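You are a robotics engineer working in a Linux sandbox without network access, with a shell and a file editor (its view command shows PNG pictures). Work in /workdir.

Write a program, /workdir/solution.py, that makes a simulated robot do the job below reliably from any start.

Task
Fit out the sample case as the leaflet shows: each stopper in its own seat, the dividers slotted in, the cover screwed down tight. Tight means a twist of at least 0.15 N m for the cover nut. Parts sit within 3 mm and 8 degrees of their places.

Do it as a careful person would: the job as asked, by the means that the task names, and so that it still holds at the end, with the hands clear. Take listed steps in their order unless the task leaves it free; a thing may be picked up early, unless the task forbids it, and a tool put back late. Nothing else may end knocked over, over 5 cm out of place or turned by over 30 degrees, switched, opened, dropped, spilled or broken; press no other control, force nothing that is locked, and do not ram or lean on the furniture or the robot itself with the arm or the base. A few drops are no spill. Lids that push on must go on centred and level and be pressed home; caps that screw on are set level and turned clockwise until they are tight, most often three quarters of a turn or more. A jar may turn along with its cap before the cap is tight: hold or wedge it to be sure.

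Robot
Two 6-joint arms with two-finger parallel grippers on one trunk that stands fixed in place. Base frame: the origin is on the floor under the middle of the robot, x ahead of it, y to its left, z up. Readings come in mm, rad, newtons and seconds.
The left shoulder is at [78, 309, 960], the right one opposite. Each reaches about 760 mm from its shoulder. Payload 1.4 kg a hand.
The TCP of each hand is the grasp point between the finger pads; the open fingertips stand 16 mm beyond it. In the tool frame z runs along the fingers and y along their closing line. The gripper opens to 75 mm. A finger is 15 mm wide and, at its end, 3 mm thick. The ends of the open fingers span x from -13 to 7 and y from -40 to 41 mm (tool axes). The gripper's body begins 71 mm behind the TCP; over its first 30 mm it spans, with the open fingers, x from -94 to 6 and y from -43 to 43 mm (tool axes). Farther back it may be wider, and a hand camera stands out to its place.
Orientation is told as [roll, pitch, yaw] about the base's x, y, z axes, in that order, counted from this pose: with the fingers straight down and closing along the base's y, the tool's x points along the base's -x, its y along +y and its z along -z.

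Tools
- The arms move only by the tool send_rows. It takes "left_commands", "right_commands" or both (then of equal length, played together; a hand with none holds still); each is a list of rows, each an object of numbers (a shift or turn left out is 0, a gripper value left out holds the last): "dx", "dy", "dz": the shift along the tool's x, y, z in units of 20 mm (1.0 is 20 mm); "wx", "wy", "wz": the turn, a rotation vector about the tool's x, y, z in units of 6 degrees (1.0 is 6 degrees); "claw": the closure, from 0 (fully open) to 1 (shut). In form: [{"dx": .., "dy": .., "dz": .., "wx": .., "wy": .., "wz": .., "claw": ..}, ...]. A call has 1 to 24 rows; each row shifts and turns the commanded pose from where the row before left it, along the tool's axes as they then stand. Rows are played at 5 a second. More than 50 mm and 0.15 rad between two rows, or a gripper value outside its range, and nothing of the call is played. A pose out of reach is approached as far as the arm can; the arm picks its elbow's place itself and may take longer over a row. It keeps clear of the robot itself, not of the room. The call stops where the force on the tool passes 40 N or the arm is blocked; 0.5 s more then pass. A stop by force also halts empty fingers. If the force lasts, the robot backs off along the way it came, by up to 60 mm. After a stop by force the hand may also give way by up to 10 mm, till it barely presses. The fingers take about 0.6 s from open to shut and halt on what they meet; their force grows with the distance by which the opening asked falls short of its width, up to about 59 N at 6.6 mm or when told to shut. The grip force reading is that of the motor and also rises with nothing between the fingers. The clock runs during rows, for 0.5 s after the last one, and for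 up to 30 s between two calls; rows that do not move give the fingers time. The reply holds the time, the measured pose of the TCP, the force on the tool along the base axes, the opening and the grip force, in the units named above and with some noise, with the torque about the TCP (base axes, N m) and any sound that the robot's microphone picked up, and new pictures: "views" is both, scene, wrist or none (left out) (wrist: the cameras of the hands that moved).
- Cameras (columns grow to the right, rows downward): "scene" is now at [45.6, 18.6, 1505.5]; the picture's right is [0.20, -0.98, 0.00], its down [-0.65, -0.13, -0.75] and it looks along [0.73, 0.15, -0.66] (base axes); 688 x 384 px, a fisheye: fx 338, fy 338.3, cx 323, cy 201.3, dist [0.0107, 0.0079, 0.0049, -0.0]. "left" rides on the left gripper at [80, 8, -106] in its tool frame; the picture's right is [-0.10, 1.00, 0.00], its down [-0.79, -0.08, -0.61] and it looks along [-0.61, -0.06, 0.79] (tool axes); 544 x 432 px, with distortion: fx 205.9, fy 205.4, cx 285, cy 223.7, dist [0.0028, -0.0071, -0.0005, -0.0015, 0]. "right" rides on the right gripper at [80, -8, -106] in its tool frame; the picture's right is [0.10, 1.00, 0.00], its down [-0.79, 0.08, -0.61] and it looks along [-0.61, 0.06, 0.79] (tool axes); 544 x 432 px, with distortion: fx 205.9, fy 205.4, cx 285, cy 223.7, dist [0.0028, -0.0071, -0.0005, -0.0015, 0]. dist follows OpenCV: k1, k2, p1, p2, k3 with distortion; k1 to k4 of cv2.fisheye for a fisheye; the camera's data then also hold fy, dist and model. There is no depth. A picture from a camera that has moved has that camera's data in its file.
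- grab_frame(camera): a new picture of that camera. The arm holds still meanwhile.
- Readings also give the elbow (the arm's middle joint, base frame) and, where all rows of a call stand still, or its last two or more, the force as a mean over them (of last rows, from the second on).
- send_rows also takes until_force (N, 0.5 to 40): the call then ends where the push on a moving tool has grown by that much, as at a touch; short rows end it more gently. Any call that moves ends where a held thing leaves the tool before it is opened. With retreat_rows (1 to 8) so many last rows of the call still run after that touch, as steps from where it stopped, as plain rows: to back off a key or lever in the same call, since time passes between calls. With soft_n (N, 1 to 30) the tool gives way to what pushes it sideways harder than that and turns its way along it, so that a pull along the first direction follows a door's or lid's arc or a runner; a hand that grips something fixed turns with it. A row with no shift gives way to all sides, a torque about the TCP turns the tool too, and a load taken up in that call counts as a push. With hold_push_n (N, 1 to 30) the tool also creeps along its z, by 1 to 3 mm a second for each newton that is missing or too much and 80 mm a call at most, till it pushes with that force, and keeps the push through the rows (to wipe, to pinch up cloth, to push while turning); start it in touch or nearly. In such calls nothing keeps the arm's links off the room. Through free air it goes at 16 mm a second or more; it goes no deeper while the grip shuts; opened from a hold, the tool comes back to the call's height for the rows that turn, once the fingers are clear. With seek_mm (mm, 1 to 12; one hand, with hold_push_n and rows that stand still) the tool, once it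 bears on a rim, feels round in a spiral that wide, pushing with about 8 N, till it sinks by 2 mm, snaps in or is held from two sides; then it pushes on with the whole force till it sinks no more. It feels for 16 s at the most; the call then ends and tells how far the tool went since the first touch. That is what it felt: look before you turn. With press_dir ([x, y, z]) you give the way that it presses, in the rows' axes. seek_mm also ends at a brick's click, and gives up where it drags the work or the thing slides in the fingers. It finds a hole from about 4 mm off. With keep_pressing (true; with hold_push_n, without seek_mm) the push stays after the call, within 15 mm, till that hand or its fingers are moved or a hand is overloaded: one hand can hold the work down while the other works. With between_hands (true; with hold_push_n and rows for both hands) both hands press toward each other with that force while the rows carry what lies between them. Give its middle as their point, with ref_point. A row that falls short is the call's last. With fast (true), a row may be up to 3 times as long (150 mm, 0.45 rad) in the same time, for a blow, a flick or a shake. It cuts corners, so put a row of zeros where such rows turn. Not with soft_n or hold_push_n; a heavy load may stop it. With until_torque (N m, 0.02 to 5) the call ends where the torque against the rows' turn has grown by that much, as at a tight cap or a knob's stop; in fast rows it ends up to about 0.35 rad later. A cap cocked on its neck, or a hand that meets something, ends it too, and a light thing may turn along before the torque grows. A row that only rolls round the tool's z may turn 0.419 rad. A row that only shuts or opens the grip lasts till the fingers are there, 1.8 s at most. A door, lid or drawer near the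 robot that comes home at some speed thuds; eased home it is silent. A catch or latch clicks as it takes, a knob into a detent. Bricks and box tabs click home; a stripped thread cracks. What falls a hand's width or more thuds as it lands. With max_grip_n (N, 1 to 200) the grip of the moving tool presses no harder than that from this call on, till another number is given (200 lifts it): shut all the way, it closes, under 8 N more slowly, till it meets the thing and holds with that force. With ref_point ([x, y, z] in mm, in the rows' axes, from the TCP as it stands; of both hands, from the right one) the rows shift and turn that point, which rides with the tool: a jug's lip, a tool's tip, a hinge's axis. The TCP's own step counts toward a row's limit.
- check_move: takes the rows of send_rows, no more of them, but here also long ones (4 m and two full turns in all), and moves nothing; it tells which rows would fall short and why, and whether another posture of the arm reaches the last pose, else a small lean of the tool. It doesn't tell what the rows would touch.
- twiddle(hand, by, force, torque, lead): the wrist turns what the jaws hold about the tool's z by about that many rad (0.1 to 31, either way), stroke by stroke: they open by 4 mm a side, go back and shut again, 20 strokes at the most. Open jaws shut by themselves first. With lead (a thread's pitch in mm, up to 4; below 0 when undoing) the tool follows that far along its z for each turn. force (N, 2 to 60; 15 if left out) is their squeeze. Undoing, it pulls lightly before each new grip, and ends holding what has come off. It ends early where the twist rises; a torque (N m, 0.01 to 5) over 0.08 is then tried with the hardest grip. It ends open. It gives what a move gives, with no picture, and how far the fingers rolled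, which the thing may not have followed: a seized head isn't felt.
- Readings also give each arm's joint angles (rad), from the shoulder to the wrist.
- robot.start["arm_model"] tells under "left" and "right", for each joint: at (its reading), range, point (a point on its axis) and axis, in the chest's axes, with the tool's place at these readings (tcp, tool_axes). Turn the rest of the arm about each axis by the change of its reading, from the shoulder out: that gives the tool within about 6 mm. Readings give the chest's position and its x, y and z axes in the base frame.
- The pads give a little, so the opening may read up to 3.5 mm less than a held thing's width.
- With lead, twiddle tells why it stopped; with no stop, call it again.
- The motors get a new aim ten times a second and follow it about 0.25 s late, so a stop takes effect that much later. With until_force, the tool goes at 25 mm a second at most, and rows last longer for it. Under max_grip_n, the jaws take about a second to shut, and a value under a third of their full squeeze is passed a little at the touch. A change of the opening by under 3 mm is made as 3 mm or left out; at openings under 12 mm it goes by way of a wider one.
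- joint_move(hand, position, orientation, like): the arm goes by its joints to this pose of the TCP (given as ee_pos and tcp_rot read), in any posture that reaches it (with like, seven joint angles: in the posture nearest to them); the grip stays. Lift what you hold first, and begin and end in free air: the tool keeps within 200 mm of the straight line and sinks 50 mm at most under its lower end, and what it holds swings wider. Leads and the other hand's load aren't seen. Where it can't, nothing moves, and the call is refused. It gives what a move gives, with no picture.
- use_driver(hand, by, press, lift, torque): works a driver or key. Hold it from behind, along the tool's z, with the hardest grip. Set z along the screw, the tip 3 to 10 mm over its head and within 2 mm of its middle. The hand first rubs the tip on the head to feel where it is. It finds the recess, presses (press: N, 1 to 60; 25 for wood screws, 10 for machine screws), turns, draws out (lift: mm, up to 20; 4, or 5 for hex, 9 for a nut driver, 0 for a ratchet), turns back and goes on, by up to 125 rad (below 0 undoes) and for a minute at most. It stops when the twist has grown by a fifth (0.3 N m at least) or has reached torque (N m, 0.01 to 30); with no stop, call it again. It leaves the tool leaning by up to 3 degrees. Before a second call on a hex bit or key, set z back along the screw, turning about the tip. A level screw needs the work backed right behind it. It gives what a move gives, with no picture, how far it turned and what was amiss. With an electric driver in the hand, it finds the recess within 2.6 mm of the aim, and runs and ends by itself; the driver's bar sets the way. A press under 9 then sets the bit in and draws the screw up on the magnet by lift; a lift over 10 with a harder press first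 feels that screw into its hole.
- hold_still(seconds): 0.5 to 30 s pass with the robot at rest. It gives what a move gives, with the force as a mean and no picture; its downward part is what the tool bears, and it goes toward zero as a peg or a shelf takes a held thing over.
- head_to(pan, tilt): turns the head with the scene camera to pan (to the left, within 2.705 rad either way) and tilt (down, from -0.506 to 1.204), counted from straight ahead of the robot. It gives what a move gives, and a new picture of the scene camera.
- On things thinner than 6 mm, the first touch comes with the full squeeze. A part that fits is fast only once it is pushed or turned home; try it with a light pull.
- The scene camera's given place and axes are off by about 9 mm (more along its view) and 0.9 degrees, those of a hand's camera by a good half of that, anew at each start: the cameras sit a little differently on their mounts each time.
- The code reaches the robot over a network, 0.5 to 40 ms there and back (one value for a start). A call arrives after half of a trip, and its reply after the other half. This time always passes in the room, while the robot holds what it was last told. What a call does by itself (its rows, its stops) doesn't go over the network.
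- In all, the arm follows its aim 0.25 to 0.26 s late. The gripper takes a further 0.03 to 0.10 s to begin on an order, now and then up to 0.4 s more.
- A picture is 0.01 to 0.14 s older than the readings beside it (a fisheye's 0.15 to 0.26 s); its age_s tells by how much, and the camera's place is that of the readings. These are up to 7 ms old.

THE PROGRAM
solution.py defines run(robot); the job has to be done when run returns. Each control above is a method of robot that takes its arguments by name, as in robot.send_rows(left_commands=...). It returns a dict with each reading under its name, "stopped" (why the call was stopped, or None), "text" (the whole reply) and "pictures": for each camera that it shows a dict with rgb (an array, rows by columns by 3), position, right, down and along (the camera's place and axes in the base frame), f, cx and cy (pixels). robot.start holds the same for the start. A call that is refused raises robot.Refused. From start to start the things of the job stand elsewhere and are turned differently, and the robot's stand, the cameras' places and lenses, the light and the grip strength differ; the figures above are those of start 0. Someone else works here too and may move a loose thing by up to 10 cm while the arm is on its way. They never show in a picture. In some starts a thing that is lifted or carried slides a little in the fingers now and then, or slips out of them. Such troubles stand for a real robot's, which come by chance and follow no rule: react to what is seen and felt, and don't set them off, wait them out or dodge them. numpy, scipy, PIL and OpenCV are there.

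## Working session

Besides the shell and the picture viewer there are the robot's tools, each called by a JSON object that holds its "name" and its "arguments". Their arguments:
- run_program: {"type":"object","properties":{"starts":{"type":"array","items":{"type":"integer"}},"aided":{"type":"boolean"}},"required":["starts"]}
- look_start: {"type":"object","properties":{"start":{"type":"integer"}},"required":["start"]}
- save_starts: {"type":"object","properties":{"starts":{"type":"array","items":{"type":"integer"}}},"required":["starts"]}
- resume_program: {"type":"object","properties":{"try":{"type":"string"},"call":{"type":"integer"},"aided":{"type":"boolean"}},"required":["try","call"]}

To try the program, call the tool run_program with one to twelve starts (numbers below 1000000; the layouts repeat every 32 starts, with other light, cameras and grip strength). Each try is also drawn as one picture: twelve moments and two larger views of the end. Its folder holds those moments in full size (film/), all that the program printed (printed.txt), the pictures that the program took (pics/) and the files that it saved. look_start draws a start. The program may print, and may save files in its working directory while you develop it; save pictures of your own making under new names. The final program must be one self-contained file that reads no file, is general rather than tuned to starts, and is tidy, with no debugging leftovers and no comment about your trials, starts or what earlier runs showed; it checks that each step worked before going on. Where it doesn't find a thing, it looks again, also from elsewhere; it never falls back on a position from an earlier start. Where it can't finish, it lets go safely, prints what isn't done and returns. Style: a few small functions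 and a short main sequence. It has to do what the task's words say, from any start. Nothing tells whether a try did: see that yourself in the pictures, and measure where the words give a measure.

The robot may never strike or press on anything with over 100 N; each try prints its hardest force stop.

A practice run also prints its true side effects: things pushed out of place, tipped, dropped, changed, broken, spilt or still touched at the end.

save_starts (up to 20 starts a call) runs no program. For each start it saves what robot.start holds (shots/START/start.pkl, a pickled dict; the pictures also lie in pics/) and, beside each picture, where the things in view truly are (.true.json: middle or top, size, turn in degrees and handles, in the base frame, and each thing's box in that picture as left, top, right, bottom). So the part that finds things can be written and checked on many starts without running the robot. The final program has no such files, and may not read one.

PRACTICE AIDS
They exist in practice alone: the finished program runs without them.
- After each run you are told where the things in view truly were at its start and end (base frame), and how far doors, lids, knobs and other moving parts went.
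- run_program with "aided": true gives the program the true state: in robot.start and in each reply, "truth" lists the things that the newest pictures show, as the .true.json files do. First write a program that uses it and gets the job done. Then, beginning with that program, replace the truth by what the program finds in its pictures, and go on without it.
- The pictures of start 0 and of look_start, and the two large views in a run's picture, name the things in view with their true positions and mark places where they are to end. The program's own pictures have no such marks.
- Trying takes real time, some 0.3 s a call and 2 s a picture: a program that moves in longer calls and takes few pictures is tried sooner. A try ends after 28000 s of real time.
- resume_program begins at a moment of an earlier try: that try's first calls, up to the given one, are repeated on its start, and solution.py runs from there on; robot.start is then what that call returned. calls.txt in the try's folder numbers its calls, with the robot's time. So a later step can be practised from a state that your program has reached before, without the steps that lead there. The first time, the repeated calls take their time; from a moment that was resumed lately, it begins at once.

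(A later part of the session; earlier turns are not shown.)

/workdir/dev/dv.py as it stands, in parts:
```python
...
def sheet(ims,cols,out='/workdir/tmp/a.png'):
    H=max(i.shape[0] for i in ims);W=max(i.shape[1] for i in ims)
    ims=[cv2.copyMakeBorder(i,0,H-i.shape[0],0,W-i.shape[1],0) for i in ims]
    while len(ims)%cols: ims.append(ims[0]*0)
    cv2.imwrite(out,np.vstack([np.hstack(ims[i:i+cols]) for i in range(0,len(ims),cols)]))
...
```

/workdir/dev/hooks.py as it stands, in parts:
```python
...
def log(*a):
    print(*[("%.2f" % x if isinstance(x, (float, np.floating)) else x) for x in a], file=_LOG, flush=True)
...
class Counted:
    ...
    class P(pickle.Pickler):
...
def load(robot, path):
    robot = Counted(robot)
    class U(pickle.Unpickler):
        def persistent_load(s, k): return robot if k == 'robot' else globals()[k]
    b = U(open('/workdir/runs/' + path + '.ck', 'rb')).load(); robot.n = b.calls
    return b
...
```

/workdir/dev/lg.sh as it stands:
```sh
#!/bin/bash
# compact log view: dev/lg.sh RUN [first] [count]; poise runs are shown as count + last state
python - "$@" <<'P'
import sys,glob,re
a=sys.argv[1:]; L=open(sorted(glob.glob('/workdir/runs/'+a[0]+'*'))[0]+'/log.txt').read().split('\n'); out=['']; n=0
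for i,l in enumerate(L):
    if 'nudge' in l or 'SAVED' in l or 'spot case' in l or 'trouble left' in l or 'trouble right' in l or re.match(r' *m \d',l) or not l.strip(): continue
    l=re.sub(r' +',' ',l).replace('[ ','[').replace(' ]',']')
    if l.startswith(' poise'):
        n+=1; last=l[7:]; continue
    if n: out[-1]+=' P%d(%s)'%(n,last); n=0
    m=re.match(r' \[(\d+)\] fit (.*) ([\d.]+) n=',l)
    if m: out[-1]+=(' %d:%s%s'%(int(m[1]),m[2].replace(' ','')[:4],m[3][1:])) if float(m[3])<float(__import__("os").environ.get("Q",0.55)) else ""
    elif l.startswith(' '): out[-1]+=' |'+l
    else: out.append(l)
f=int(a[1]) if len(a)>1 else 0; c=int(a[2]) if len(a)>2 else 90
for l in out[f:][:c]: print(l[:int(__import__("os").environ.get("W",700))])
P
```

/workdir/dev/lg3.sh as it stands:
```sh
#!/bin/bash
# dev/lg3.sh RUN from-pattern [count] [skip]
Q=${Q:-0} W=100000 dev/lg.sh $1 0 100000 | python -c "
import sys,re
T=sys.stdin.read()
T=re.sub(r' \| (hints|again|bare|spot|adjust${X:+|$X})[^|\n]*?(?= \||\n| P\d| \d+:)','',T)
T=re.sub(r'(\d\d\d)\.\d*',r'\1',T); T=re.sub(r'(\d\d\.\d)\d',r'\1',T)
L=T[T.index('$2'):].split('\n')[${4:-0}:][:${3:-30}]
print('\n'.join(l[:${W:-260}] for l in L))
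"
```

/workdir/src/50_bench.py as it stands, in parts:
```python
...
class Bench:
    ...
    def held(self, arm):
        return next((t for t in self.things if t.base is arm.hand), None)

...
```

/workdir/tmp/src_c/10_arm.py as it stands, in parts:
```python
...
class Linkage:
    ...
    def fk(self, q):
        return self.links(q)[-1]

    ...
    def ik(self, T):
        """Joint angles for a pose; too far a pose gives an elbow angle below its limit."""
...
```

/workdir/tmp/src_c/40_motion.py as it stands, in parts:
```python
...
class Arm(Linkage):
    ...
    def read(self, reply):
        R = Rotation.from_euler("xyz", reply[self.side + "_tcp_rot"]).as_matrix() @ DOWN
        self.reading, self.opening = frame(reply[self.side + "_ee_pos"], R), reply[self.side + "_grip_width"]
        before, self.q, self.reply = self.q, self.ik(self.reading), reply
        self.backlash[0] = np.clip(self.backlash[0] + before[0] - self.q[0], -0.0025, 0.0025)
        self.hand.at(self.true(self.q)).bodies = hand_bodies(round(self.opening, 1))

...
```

View /workdir/tmp/a.png

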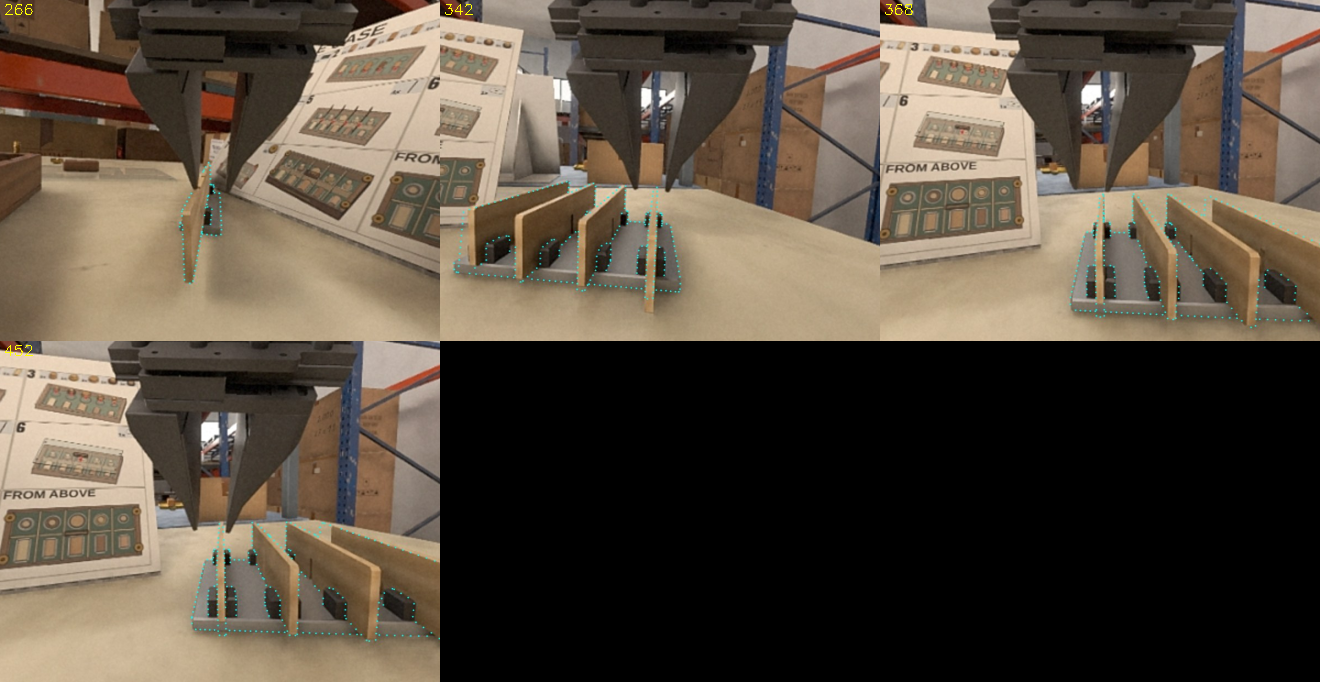

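```bash
cd /workdir; python - <<'E'
import glob,re,numpy as np
for s in (39,59,58,51):
    L=open(glob.glob(f'runs/043_start{s}*')[0]+'/log.txt').read().split('\n'); k=0
    for i,l in enumerate(L):
        if "don't get down" in l:
            j=i-1; P=[]
            while 'poise' in L[j] or 'nudge' in L[j]: P.insert(0,L[j]); j-=1
            o=''
            for p in P:
                v=[float(x) for x in re.findall(r'-?\d+\.\d*',p)]
                o+=' [%.1f h%.1f]'%(v[0],v[2]) if 'poise' in p else ' %.0f,%.0f,%.0f>%.0f,%.0f,%.0f'%(*v[:3],*v[6:9])
            k+=1
            if k<5: print(s,l[42:48],o[:250])
E
```

```text
39 long d  [3.5 h15.4] 0,24,0>-2,30,-20 [0.7 h2.6] 0,4,0>0,-2,6 [0.5 h2.2] 0,4,0>1,-2,5 [0.6 h1.8] 0,3,0>1,1,7 [1.2 h0.3] 0,-0,0>0,2,0 [0.6 h-1.9] 0,-3,0>0,-1,0 [0.2 h-1.5] 0,-2,0>-1,-4,-17 [1.5 h7.1]
39 short   [5.0 h23.9] 0,36,0>-1,52,-25 [1.6 h-4.3] 0,-5,0>0,-3,5 [1.2 h-3.4] 0,-4,0>0,1,-3 [1.6 h-2.9] 0,-4,0>-1,-2,-6 [1.1 h0.9] 0,0,0>1,4,-42 [1.8 h10.8]
59 long d  [6.4 h13.0] 0,24,0>-2,19,-23 [3.8 h11.8] 0,15,0>-2,-2,-8 [2.2 h14.8] 0,22,0>0,21,5 [1.8 h-2.0] 0,-0,0>1,1,-2 [1.1 h-0.5] 0,-2,0>-0,-6,27 [1.4 h-5.7] 0,-8,0>1,-6,14 [0.6 h-5.5] 0,-8,0>-1,-2,5 [0.2 h-5.7] 0,-9,0>1,3,-6 [0.6 h-5.6] 0,-10,0>1,-1,-34 [1.
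59 long d  [7.5 h-14.9] 0,-17,0>-1,-1,-4 [0.3 h-9.0] 0,-14,0>-1,-14,4 [0.3 h-1.8] 0,-3,0>-0,-3,9 [0.4 h-2.7] 0,-4,0>0,0,-0 [0.3 h-2.7] 0,-4,0>-0,1,-34 [2.2 h7.5]
59 long d  [6.1 h12.8] 0,26,0>-2,29,1 [0.9 h-2.4] 0,-4,0>-1,0,2 [1.0 h-3.3] 0,-5,0>-2,-2,-12 [1.3 h2.2] 0,2,0>-1,1,-4 [1.3 h0.9] 0,3,0>0,18,-34 [3.3 h1.5] 0,-0,0>1,-8,-6 [0.6 h6.6]
59 short   [5.8 h16.5] 0,27,0>3,51,-28 [1.4 h-8.4] 0,-12,0>-1,-12,22 [0.5 h-6.8] 0,-10,0>1,-4,9 [1.1 h-7.3] 0,-10,0>-0,1,-6 [0.6 h-5.8] 0,-8,0>-2,-3,10 [0.9 h-7.1] 0,-10,0>0,-18,0 [1.9 h6.5]
58 short   [4.4 h11.9] 0,23,0>-2,30,-27 [2.4 h4.3] 0,5,0>-1,-1,-12 [0.2 h7.2] 0,12,0>0,1,9 [0.2 h4.4] 0,7,0>-0,13,-18 [0.5 h1.9] 0,3,0>0,-3,-11 [1.2 h6.6]
58 short   [1.7 h-0.0] 0,-2,0>1,-0,-63 [3.0 h16.8] 0,29,0>0,48,-95 [5.6 h15.8] 0,26,0>0,48,-102 [4.0 h16.1] -4,-105,279>-8,-114,253 [2.6 h12.8] 0,21,0>0,7,-1 [1.1 h7.1]
51 long d  [3.9 h13.4] 0,21,0>-2,47,-28 [0.5 h-8.1] 0,-13,0>-2,-19,-21 [1.3 h10.2] 0,15,0>0,13,-34 [2.2 h12.6] 0,19,0>1,29,-28 [0.8 h1.7] 0,2,0>0,26,-40 [1.9 h-2.0] 0,-5,0>1,-23,46 [3.5 h-4.0] 0,-4,0>1,-20,50 [1.9 h-5.3] 0,-7,0>-1,-11,-20 [2.9 h9.9]
51 long d  [8.0 h14.1] 0,32,0>-0,33,-15 [1.2 h3.8] 0,5,0>0,23,-28 [1.0 h-3.0] 0,-5,0>-0,-1,-4 [0.9 h-1.5] 0,-3,0>1,-8,18 [0.6 h-2.2] 0,-3,0>-0,1,-13 [0.9 h1.3] 0,0,0>-0,1,-30 [2.2 h10.0]
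51 long d  [4.6 h13.7] 0,28,0>-0,14,17 [0.9 h3.7] 0,6,0>-2,5,-4 [0.4 h1.5] 0,3,0>0,0,-4 [0.4 h2.8] 0,4,0>-0,3,-5 [0.4 h2.1] 0,4,0>-1,1,-26 [2.0 h9.9]
51 long d  [7.0 h8.1] 0,22,0>-1,4,10 [1.1 h8.4] 0,14,0>-2,0,24 [2.7 h0.7] 0,3,0>-1,2,16 [0.3 h-3.1] 9,24,-76>12,14,-66 [1.3 h3.4] 0,6,0>0,8,11 [1.1 h-4.6] 0,-7,0>-1,-1,-14 [1.1 h1.2] 0,0,0>0,3,-39 [1.9 h10.5]
```

```bash
cd /workdir; cat > dev/ck.py <<'E'
exec(open('/workdir/dev/dv.py').read())
def ck(path):
    class U(pickle.Unpickler):
        def persistent_load(s, k): return None if k == 'robot' else globals()[k]
    return U(open(path, 'rb')).load()
E
python - <<'E'
exec(open('/workdir/dev/ck.py').read())
for p in sorted(glob.glob('runs/043*/tr*.ck'))[::2]:
    b=ck(p); a=b.right; j=np.array(a.reply['right_joint angles']); 
    if j[3]<1: print(p[-12:-3], j[3], np.int32(1000*(a.q-j[[0,1,3,4,5,6]])), (a.fk(j[[0,1,3,4,5,6]])-a.reading)[:3,3], np.int32(1000*(a.ik(a.aim)-a.q)))
print({k:v for k,v in a.reply.items() if k.startswith('right')})
E
```

```text
t39/tr269 0.557 [ 0 -3  6 -5  0  0] [-0.07 -0.12 -0.27] [ 0  0 15 -4  0 -1]
t39/tr371 0.592 [ 0  2 -4  4  0  0] [ 0.11 -0.07  0.11] [ -1   2  48 -36  11  10]
t39/tr411 0.628 [ 0  1 -2  2  1  0] [0.08 0.43 0.15] [ -2  -1  35 -30   4  -5]
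t39/tr455 0.494 [ 0 -1  1 -2  0  0] [-0.27 -0.17 -0.72] [  0  -6  39 -22   2   0]
t39/tr481 0.592 [ 0  1 -2  1  0  0] [-0.22  0.22 -0.03] [  1  18   2 -13   9  -2]
t51/tr294 0.564 [ 0  3 -7  5  0  0] [-0.01  0.03  0.16] [ 4 15  7  3 -1  3]
t51/tr327 0.644 [ 0  0 -1  0  1  0] [-0.32  0.3   0.04] [  1   0  24 -13  -1   5]
t51/tr508 0.756 [ 0  0 -3  2  0  0] [-0.12 -0.05 -0.45] [ -1  24 -31  14   0   0]
t51/tr576 0.38 [  0   7 -16  10   0   0] [-0.07  0.05 -0.55] [  0  -2  48 -28   0   0]
t51/tr771 0.494 [  0   5 -10   5  -2  -1] [-0.3  -0.09  0.07] [  0  -4  27 -16   2   1]
t58/tr318 0.447 [ 0 -2  3 -3 -1  0] [-0.37 -0.14 -0.39] [  1  27 -14   1  10   0]
t58/tr463 0.611 [ 0  0  1 -2 -1  0] [-0.21 -0.37  0.2 ] [ 0 11 -1 -3 -6 -1]
t59/tr397 0.538 [ 1  1 -2  0  2  0] [-0.12 -0.64 -0.32] [ 0  6 -2  7 -1  0]
t59/tr592 0.77 [0 0 0 0 0 0] [-0.15 -0.17  0.09] [  4  16  18 -15   1 -10]
{'right_ee_pos': [743.1, -290.5, 879.2], 'right_tcp_rot': [-0.81, -0.031, 1.582], 'right_contact_force': [1.0, -0.3, 1.7], 'right_moment': [0.03, 0.07, -0.01], 'right_grip_width': 75.0, 'right_grasp_force': 0.1, 'right_joint angles': [0.086, 1.138, 0.0, 0.77, 0.424, 1.604, -1.496], 'right_elbow': [319.1, -278.1, 1071.0], "right joints allow a turn about the tool's z of": [0.524, -0.524]}
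```

```bash
cd /workdir; X="s |A|B|low" W=170 dev/lg3.sh 043_start59 "STEP put_short" 40 | grep -v "^ *File\|^ *\^"; grep -A14 CRASH runs/043_start59*/log.txt | tail -5
```

```text
STEP put_short_divider short divider 991 call 770 real 905
fork 36 [718 -298 740] 1.07 P2(1.69 2.54 h 15.9) | turned [746 -269 740] 37.5 3.10 [1.18 -0. 180] | dragged 21 [715 -288 740] 65.1 [718 -298 740] 67.0
short divider right [0. 0.69 -0.72] 1018
TROUBLE the right arm can't reach [708 -228 795] 1026 | [377] trouble scene
short divider right [-0.04 0.69 -0.72] 1036 P7(1.88 1.31 h 6.5)
TROUBLE the fingers don't get down to the short divider 1057 | [395] trouble scene
short divider right [-0.04 0.69 -0.72] 1067 P6(3.58 0.41 h 14.7)
TROUBLE the fingers don't get down to the short divider 1083 | [411] trouble scene
fork 0 [719 -288 740] 64.5 P2(1.94 2.84 h 27.3) | turned [718 -293 740] 65.4 3.40 [3.72 -0. 179] | dragged 21 [718 -292 740] 68.4 [718 -298 740] 70.0
short divider right [-0.04 0.69 -0.72] 1113 P3(0.55 0.65 h 0.6) | gripped 3.10 [0.41 0.35 0.36]
try 1143 P3(0.70 0.87 h 5.8)
try 1165 P5(0.65 0.77 h 4.4) P8(0.36 0.27 h 4.9) P2(0.54 0.22 h 5.2) P3(0.57 0.87 h 5.9) | SEEN [-4.5 -1.4 -11.] [1. -1.1 -5.5] | [437 -2.1] | SEEN [-2.8 -0.7 -34.6] [-0.
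try 1206 P4(0.44 0.81 h 7.0) P5(0.57 0.75 h 3.9)
try 1235 P7(0.50 0.72 h 5.2)
try 1259 P6(1.13 0.59 h 16.8) P2(0.34 0.78 h 6.5)
try 1283 P4(0.64 0.93 h 3.7)
try 1302 P3(0.31 1.00 h 5.7)
try 1321 P4(0.50 1.05 h 4.7)
TROUBLE the short divider doesn't go into its slots 1343 | [522] trouble scene
try 1372 P7(0.40 0.45 h 4.5) P2(0.29 0.46 h 5.4) | SEEN [-1.2 -0.5 -10.6] [-0.7 -0.4 -7.5] | [438 -1.3] | SEEN [-2.1 -0.1 -30.2] [-0.3 -0.1 -32.9] | [439 -0.5]
try 1408 P5(0.36 0.36 h 3.6) P3(0.32 1.12 h 3.9) | SEEN [-1.3 -0.8 -12.8] [-0.2 -0.6 -4.4] | [439 0.1] | SEEN [-1.6 -0. -36.7] [-0.2 -0. -36.8] | [438 1.3] | TRUE [0.3 90
STEP put_short_divider short divider 1432 call 1099 real 1764
short divider right [0. 0.64 -0.77] 1432 P4(0.20 1.06 h 1.0) | gripped 3.10 [-0.33 0.26 0.82] | HEARD 1457 stopped in row 6 (right hand): the held thing left the tool; th
TROUBLE the right arm was stopped: stopped in row 6 (right hand): the held thing left the tool; the commanded pose is now the measured one 1457 | [574] trouble scene
TROUBLE the short divider isn't to be seen 1482 | [590] trouble scene
CRASH Traceback (most recent call last): | File "solution.py", line 1969, in run | try: main(robot) | ~~~~^^^^^^^ | File "solution.py", line 1997, in main | _run(robot) |
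AttributeError: 'NoneType' object has no attribute 'pose'

  File "solution.py", line 1943, in insist
    ok = _insist(b, step, *things)
  File "solution.py", line 1853, in insist
    step(bench, *things)
    ~~~~^^^^^^^^^^^^^^^^
```

```bash
cd /workdir; for s in 58 51; do X="s |A|B|low|SEEN|t[0-9-]" W=190 dev/lg3.sh 043_start$s "STEP put_long" 400 | grep -v "^try\|^nut\|isn't to be\|^short div.*gripped\|^ *t[0-9]" | sed 's/ | \[[0-9]*\] trouble scene//; s/call [0-9]* real [0-9]*//; s/: stopped in row.*measured one//' | head -64; done | cut -c1-170 > tmp/o0; grep -n "" tmp/o0 | sed -n '1,46p' | cut -d: -f2-
```

```text
STEP put_long_divider long divider 714  | rack [751 -56.7 740] -9.51 [0.01 -0.84 8.] [-0. -3.96 -0.]
hook right 73.0 [0.37 0.64 -0.67] 30 [-60.5 20.5 0.] P2(0.43 0.69 h 26.6) | rack [731 -57.2 740] -32.8 [0.04 0.18 8.] [-0. -3.82 -0.]
long divider right [0. 0.69 -0.72] 743 P10(0.51 1.59 h 0.1) | gripped 3.10 [-4.23 -1.42 -2.31]
STEP turn_back long rack 798  | off home 23.2 [-20.4 4.98 0.] P1(2.63 0.90 h 19.0) | off home 13.3 [-10.4 -1.64 0.]
STEP put_short_divider short divider 814 
fork 32 [720 -327 740] -6.80 P2(1.15 0.27 h 25.3)
TROUBLE the short divider isn't where it was 827
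fork 6 [730 -355 740] -34.2 P3(0.30 0.79 h 15.7) | turned [726 -363 740] -44.4 3.20 [0. 0.42 0.] | dragged 21 [721 -337 740] -68.1 [720 -327 740] -69.8
STEP put_short_divider short divider 924 
STEP put_short_divider short divider 989 
short divider right [0. 0.56 -0.83] 989 P6(1.17 1.04 h 6.6)
TROUBLE the fingers don't get down to the short divider 1010
STEP put_short_divider short divider 1075 
fork 0 [718 -338 740] -68.1 P2(1.45 2.33 h 23.8) | turned [717 -334 740] -67.7 3.20 [0. -1.35 0.] | dragged 20 [706 -324 740] -25.2 [690 -327 740] -21.8
short divider right [0.04 0.67 -0.74] 1105 P6(0.43 0.40 h 0.9) P6(1.09 0.59 h 7.1)
TROUBLE the fingers don't get down to the short divider 1124
fork 0 [706 -324 740] -26.5 P3(1.31 1.86 h 16.8) | turned [705 -324 740] -25.5 3.60 [0. -3.88 0.] | dragged 21 [700 -323 740] -21.8 [690 -327 740] -21.8
fork 6 [700 -323 740] -21.8 P2(0.64 1.91 h 20.4) | turned [705 -330 740] -28.0 2.90 [0. -0.39 0.] | dragged 7 [705 -330 740] -26.5 [690 -327 740] -21.8
STEP turn_back short rack 1232  | off home 19.7 [-15.9 -6.76 0.]
STEP put_cover cover 1238 
cover [0. -0.64 -0.77] 1250 P4(0.37 0.81 h -1.0) P4(0.28 0.63 h 0.9) | gripped 15.8 [-1.35 -0.07 -0.99] | HEARD 1271 stopped in row 5 (left hand): the held thing left the
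TROUBLE the left arm was stopped 1272
cover [0. -0.64 -0.77] 1289 P4(0.45 0.54 h -0.9) | gripped 15.8 [1.9 0.36 0.39] P16(2.15 0.66 h 3.4) P16(3.13 0.88 h 3.5) P16(2.13 0.79 h 4.0) P16(1.95 0.64 h 2.8) | ente
STEP screw_nut cover nut 1488 
STEP screw_nut cover nut 1798 
TROUBLE the left arm was stopped 1816
STEP screw_nut cover nut 2533 
STEP screw_nut cover nut 2863 
STEP return_case 3162 
case [569 3.88 740] 1.31 [-6.1, -2.8, 1.8]
case [585 3.65 740] 1.34 [-4.5, -2.3, 2.4]
END 3187 real 4154

STEP put_long_divider long divider 691  | rack [752 -5.81 740] -2.76 [0.01 -0.52 8.] [-0. -2.53 -0.]
hook right 101 [0.52 0.62 -0.59] 42 [-62.5 13.2 0.] P6(0.90 1.28 h 17.5) | rack [739 -7.65 740] -22.3 [-0.01 -0.75 8.] [-0. -3.19 -0.]
hook right 36.5 [0.18 0.68 -0.71] 30 [-40.7 22.1 0.] P2(0.78 1.08 h 27.7) | rack [729 -4.84 740] -35.8 [0.01 -1.68 8.] [-0. -3.31 -0.]
long divider right [0. 0.67 -0.74] 741 P9(2.90 0.49 h 9.9)
TROUBLE the fingers don't get down to the long divider 760 | rack [728 -3.26 740] -35.4 [0.06 -1.8 8.] [-0. -3. -0.]
long divider right [0. 0.67 -0.74] 778
TROUBLE the long divider is being moved 784 | rack [733 5.01 740] -35.4 [0.13 -8.56 8.] [-0. -3.46 -0.]
long divider right [0. 0.69 -0.72] 803 P7(2.19 1.83 h 10.0)
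TROUBLE the fingers don't get down to the long divider 817 | rack [728 -3.53 740] -35.4 [0. 0.06 8.] [-0. -3.42 -0.]
long divider right [0. 0.69 -0.72] 835 P6(2.04 0.43 h 9.9)
TROUBLE the fingers don't get down to the long divider 847 | rack [728 -2.03 740] -35.3 [-0.01 -0.03 7.99] [-0. -3.05 -0.]
long divider right [0. 0.69 -0.72] 865 P8(1.91 0.46 h 10.5)
TROUBLE the fingers don't get down to the long divider 880 | rack [728 -2.82 740] -35.3 [-0.06 0.56 7.99] [-0. -3.69 -0.]
```

```bash
cd /workdir; python - <<'E'
exec(open('/workdir/dev/ck.py').read())
import re,os
ims=[]
for d in sorted(glob.glob('runs/04[013]*')+glob.glob('runs/039*')):
    if not os.path.exists(d+'/log.txt'): continue
    T=open(d+'/log.txt').read()
    for m in re.finditer(r'TROUBLE the (\w+) arm was stopped: stopped in row (\d+)[^\n]*held thing[^\n]*\n *\[(\d+)\] trouble',T):
        n=int(m[3])
        try:
            b=ck(d+'/tr%03d.ck'%(n+2)); a=getattr(b,m[1]); t=b.held(a); print(d[5:],t and t.name,'row',m[2],'hand',np.int32(a.pose[:3,3]),'w',a.opening,n)
        except Exception as e: print(d,m[2],n)
        if '043' in d: ims.append(cv2.resize(cv2.imread(d+'/f%03d.jpg'%n)[110:300,110:560],None,fx=1.5,fy=1.5,interpolation=cv2.INTER_CUBIC))
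ims.append(cv2.resize(cv2.imread(glob.glob('runs/043_start59*')[0]+'/f590.jpg')[110:300,110:560],None,fx=1.5,fy=1.5,interpolation=cv2.INTER_CUBIC))
sheet(ims,2)
E
```

```text
039_start3 cover nut row 7 hand [445  -9 850] w 0.0 111
040_start3 dark granule cork row 6 hand [ 449 -203  852] w 0.0 142
041_start1 cover nut row 6 hand [424  16 854] w 0.0 87
041_start12 None row 3 hand [456 128 781] w 26.9 220
041_start9 tapered flask cork row 1 hand [ 473 -106  819] w 0.0 168
043_start51 cover row 6 hand [605 274 857] w 0.0 624
043_start51 cover nut row 6 hand [ 468 -431  851] w 0.0 743
043_start58 cover row 5 hand [576 277 857] w 0.0 533
043_start58 cover nut row 6 hand [433 410 852] w 0.0 593
043_start59 short divider row 6 hand [ 679 -257  940] w 0.0 574
```

View /workdir/tmp/a.png

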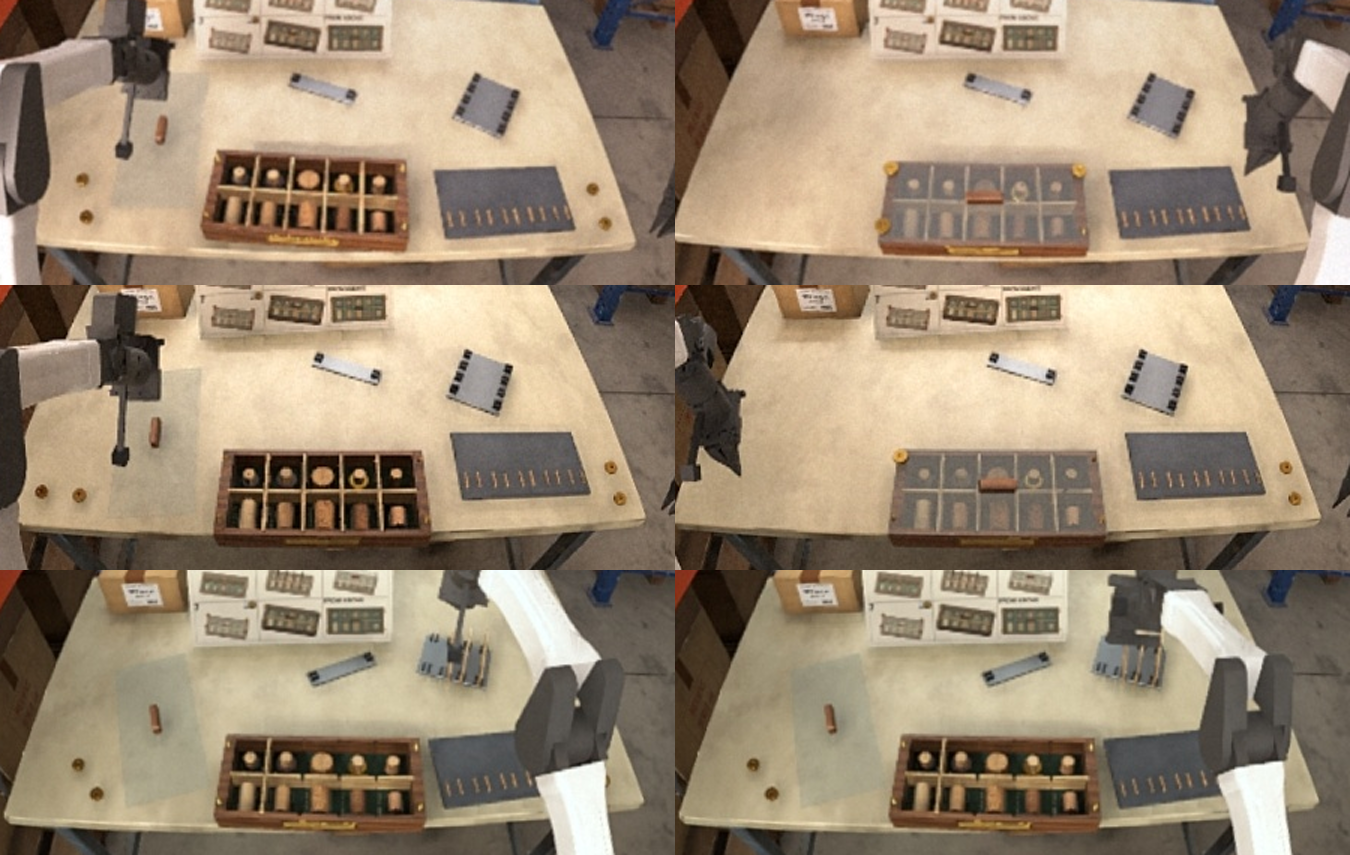

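```bash
cd /workdir && wc src/*.py
```

```text
  118   591  4069 src/10_arm.py
  365  2625 20041 src/20_vision.py
  142  1126  7508 src/30_models.py
  198  1312 10399 src/40_motion.py
  290  1994 16838 src/50_bench.py
  780  5037 39750 src/60_steps.py
 1893 12685 98605 total
```

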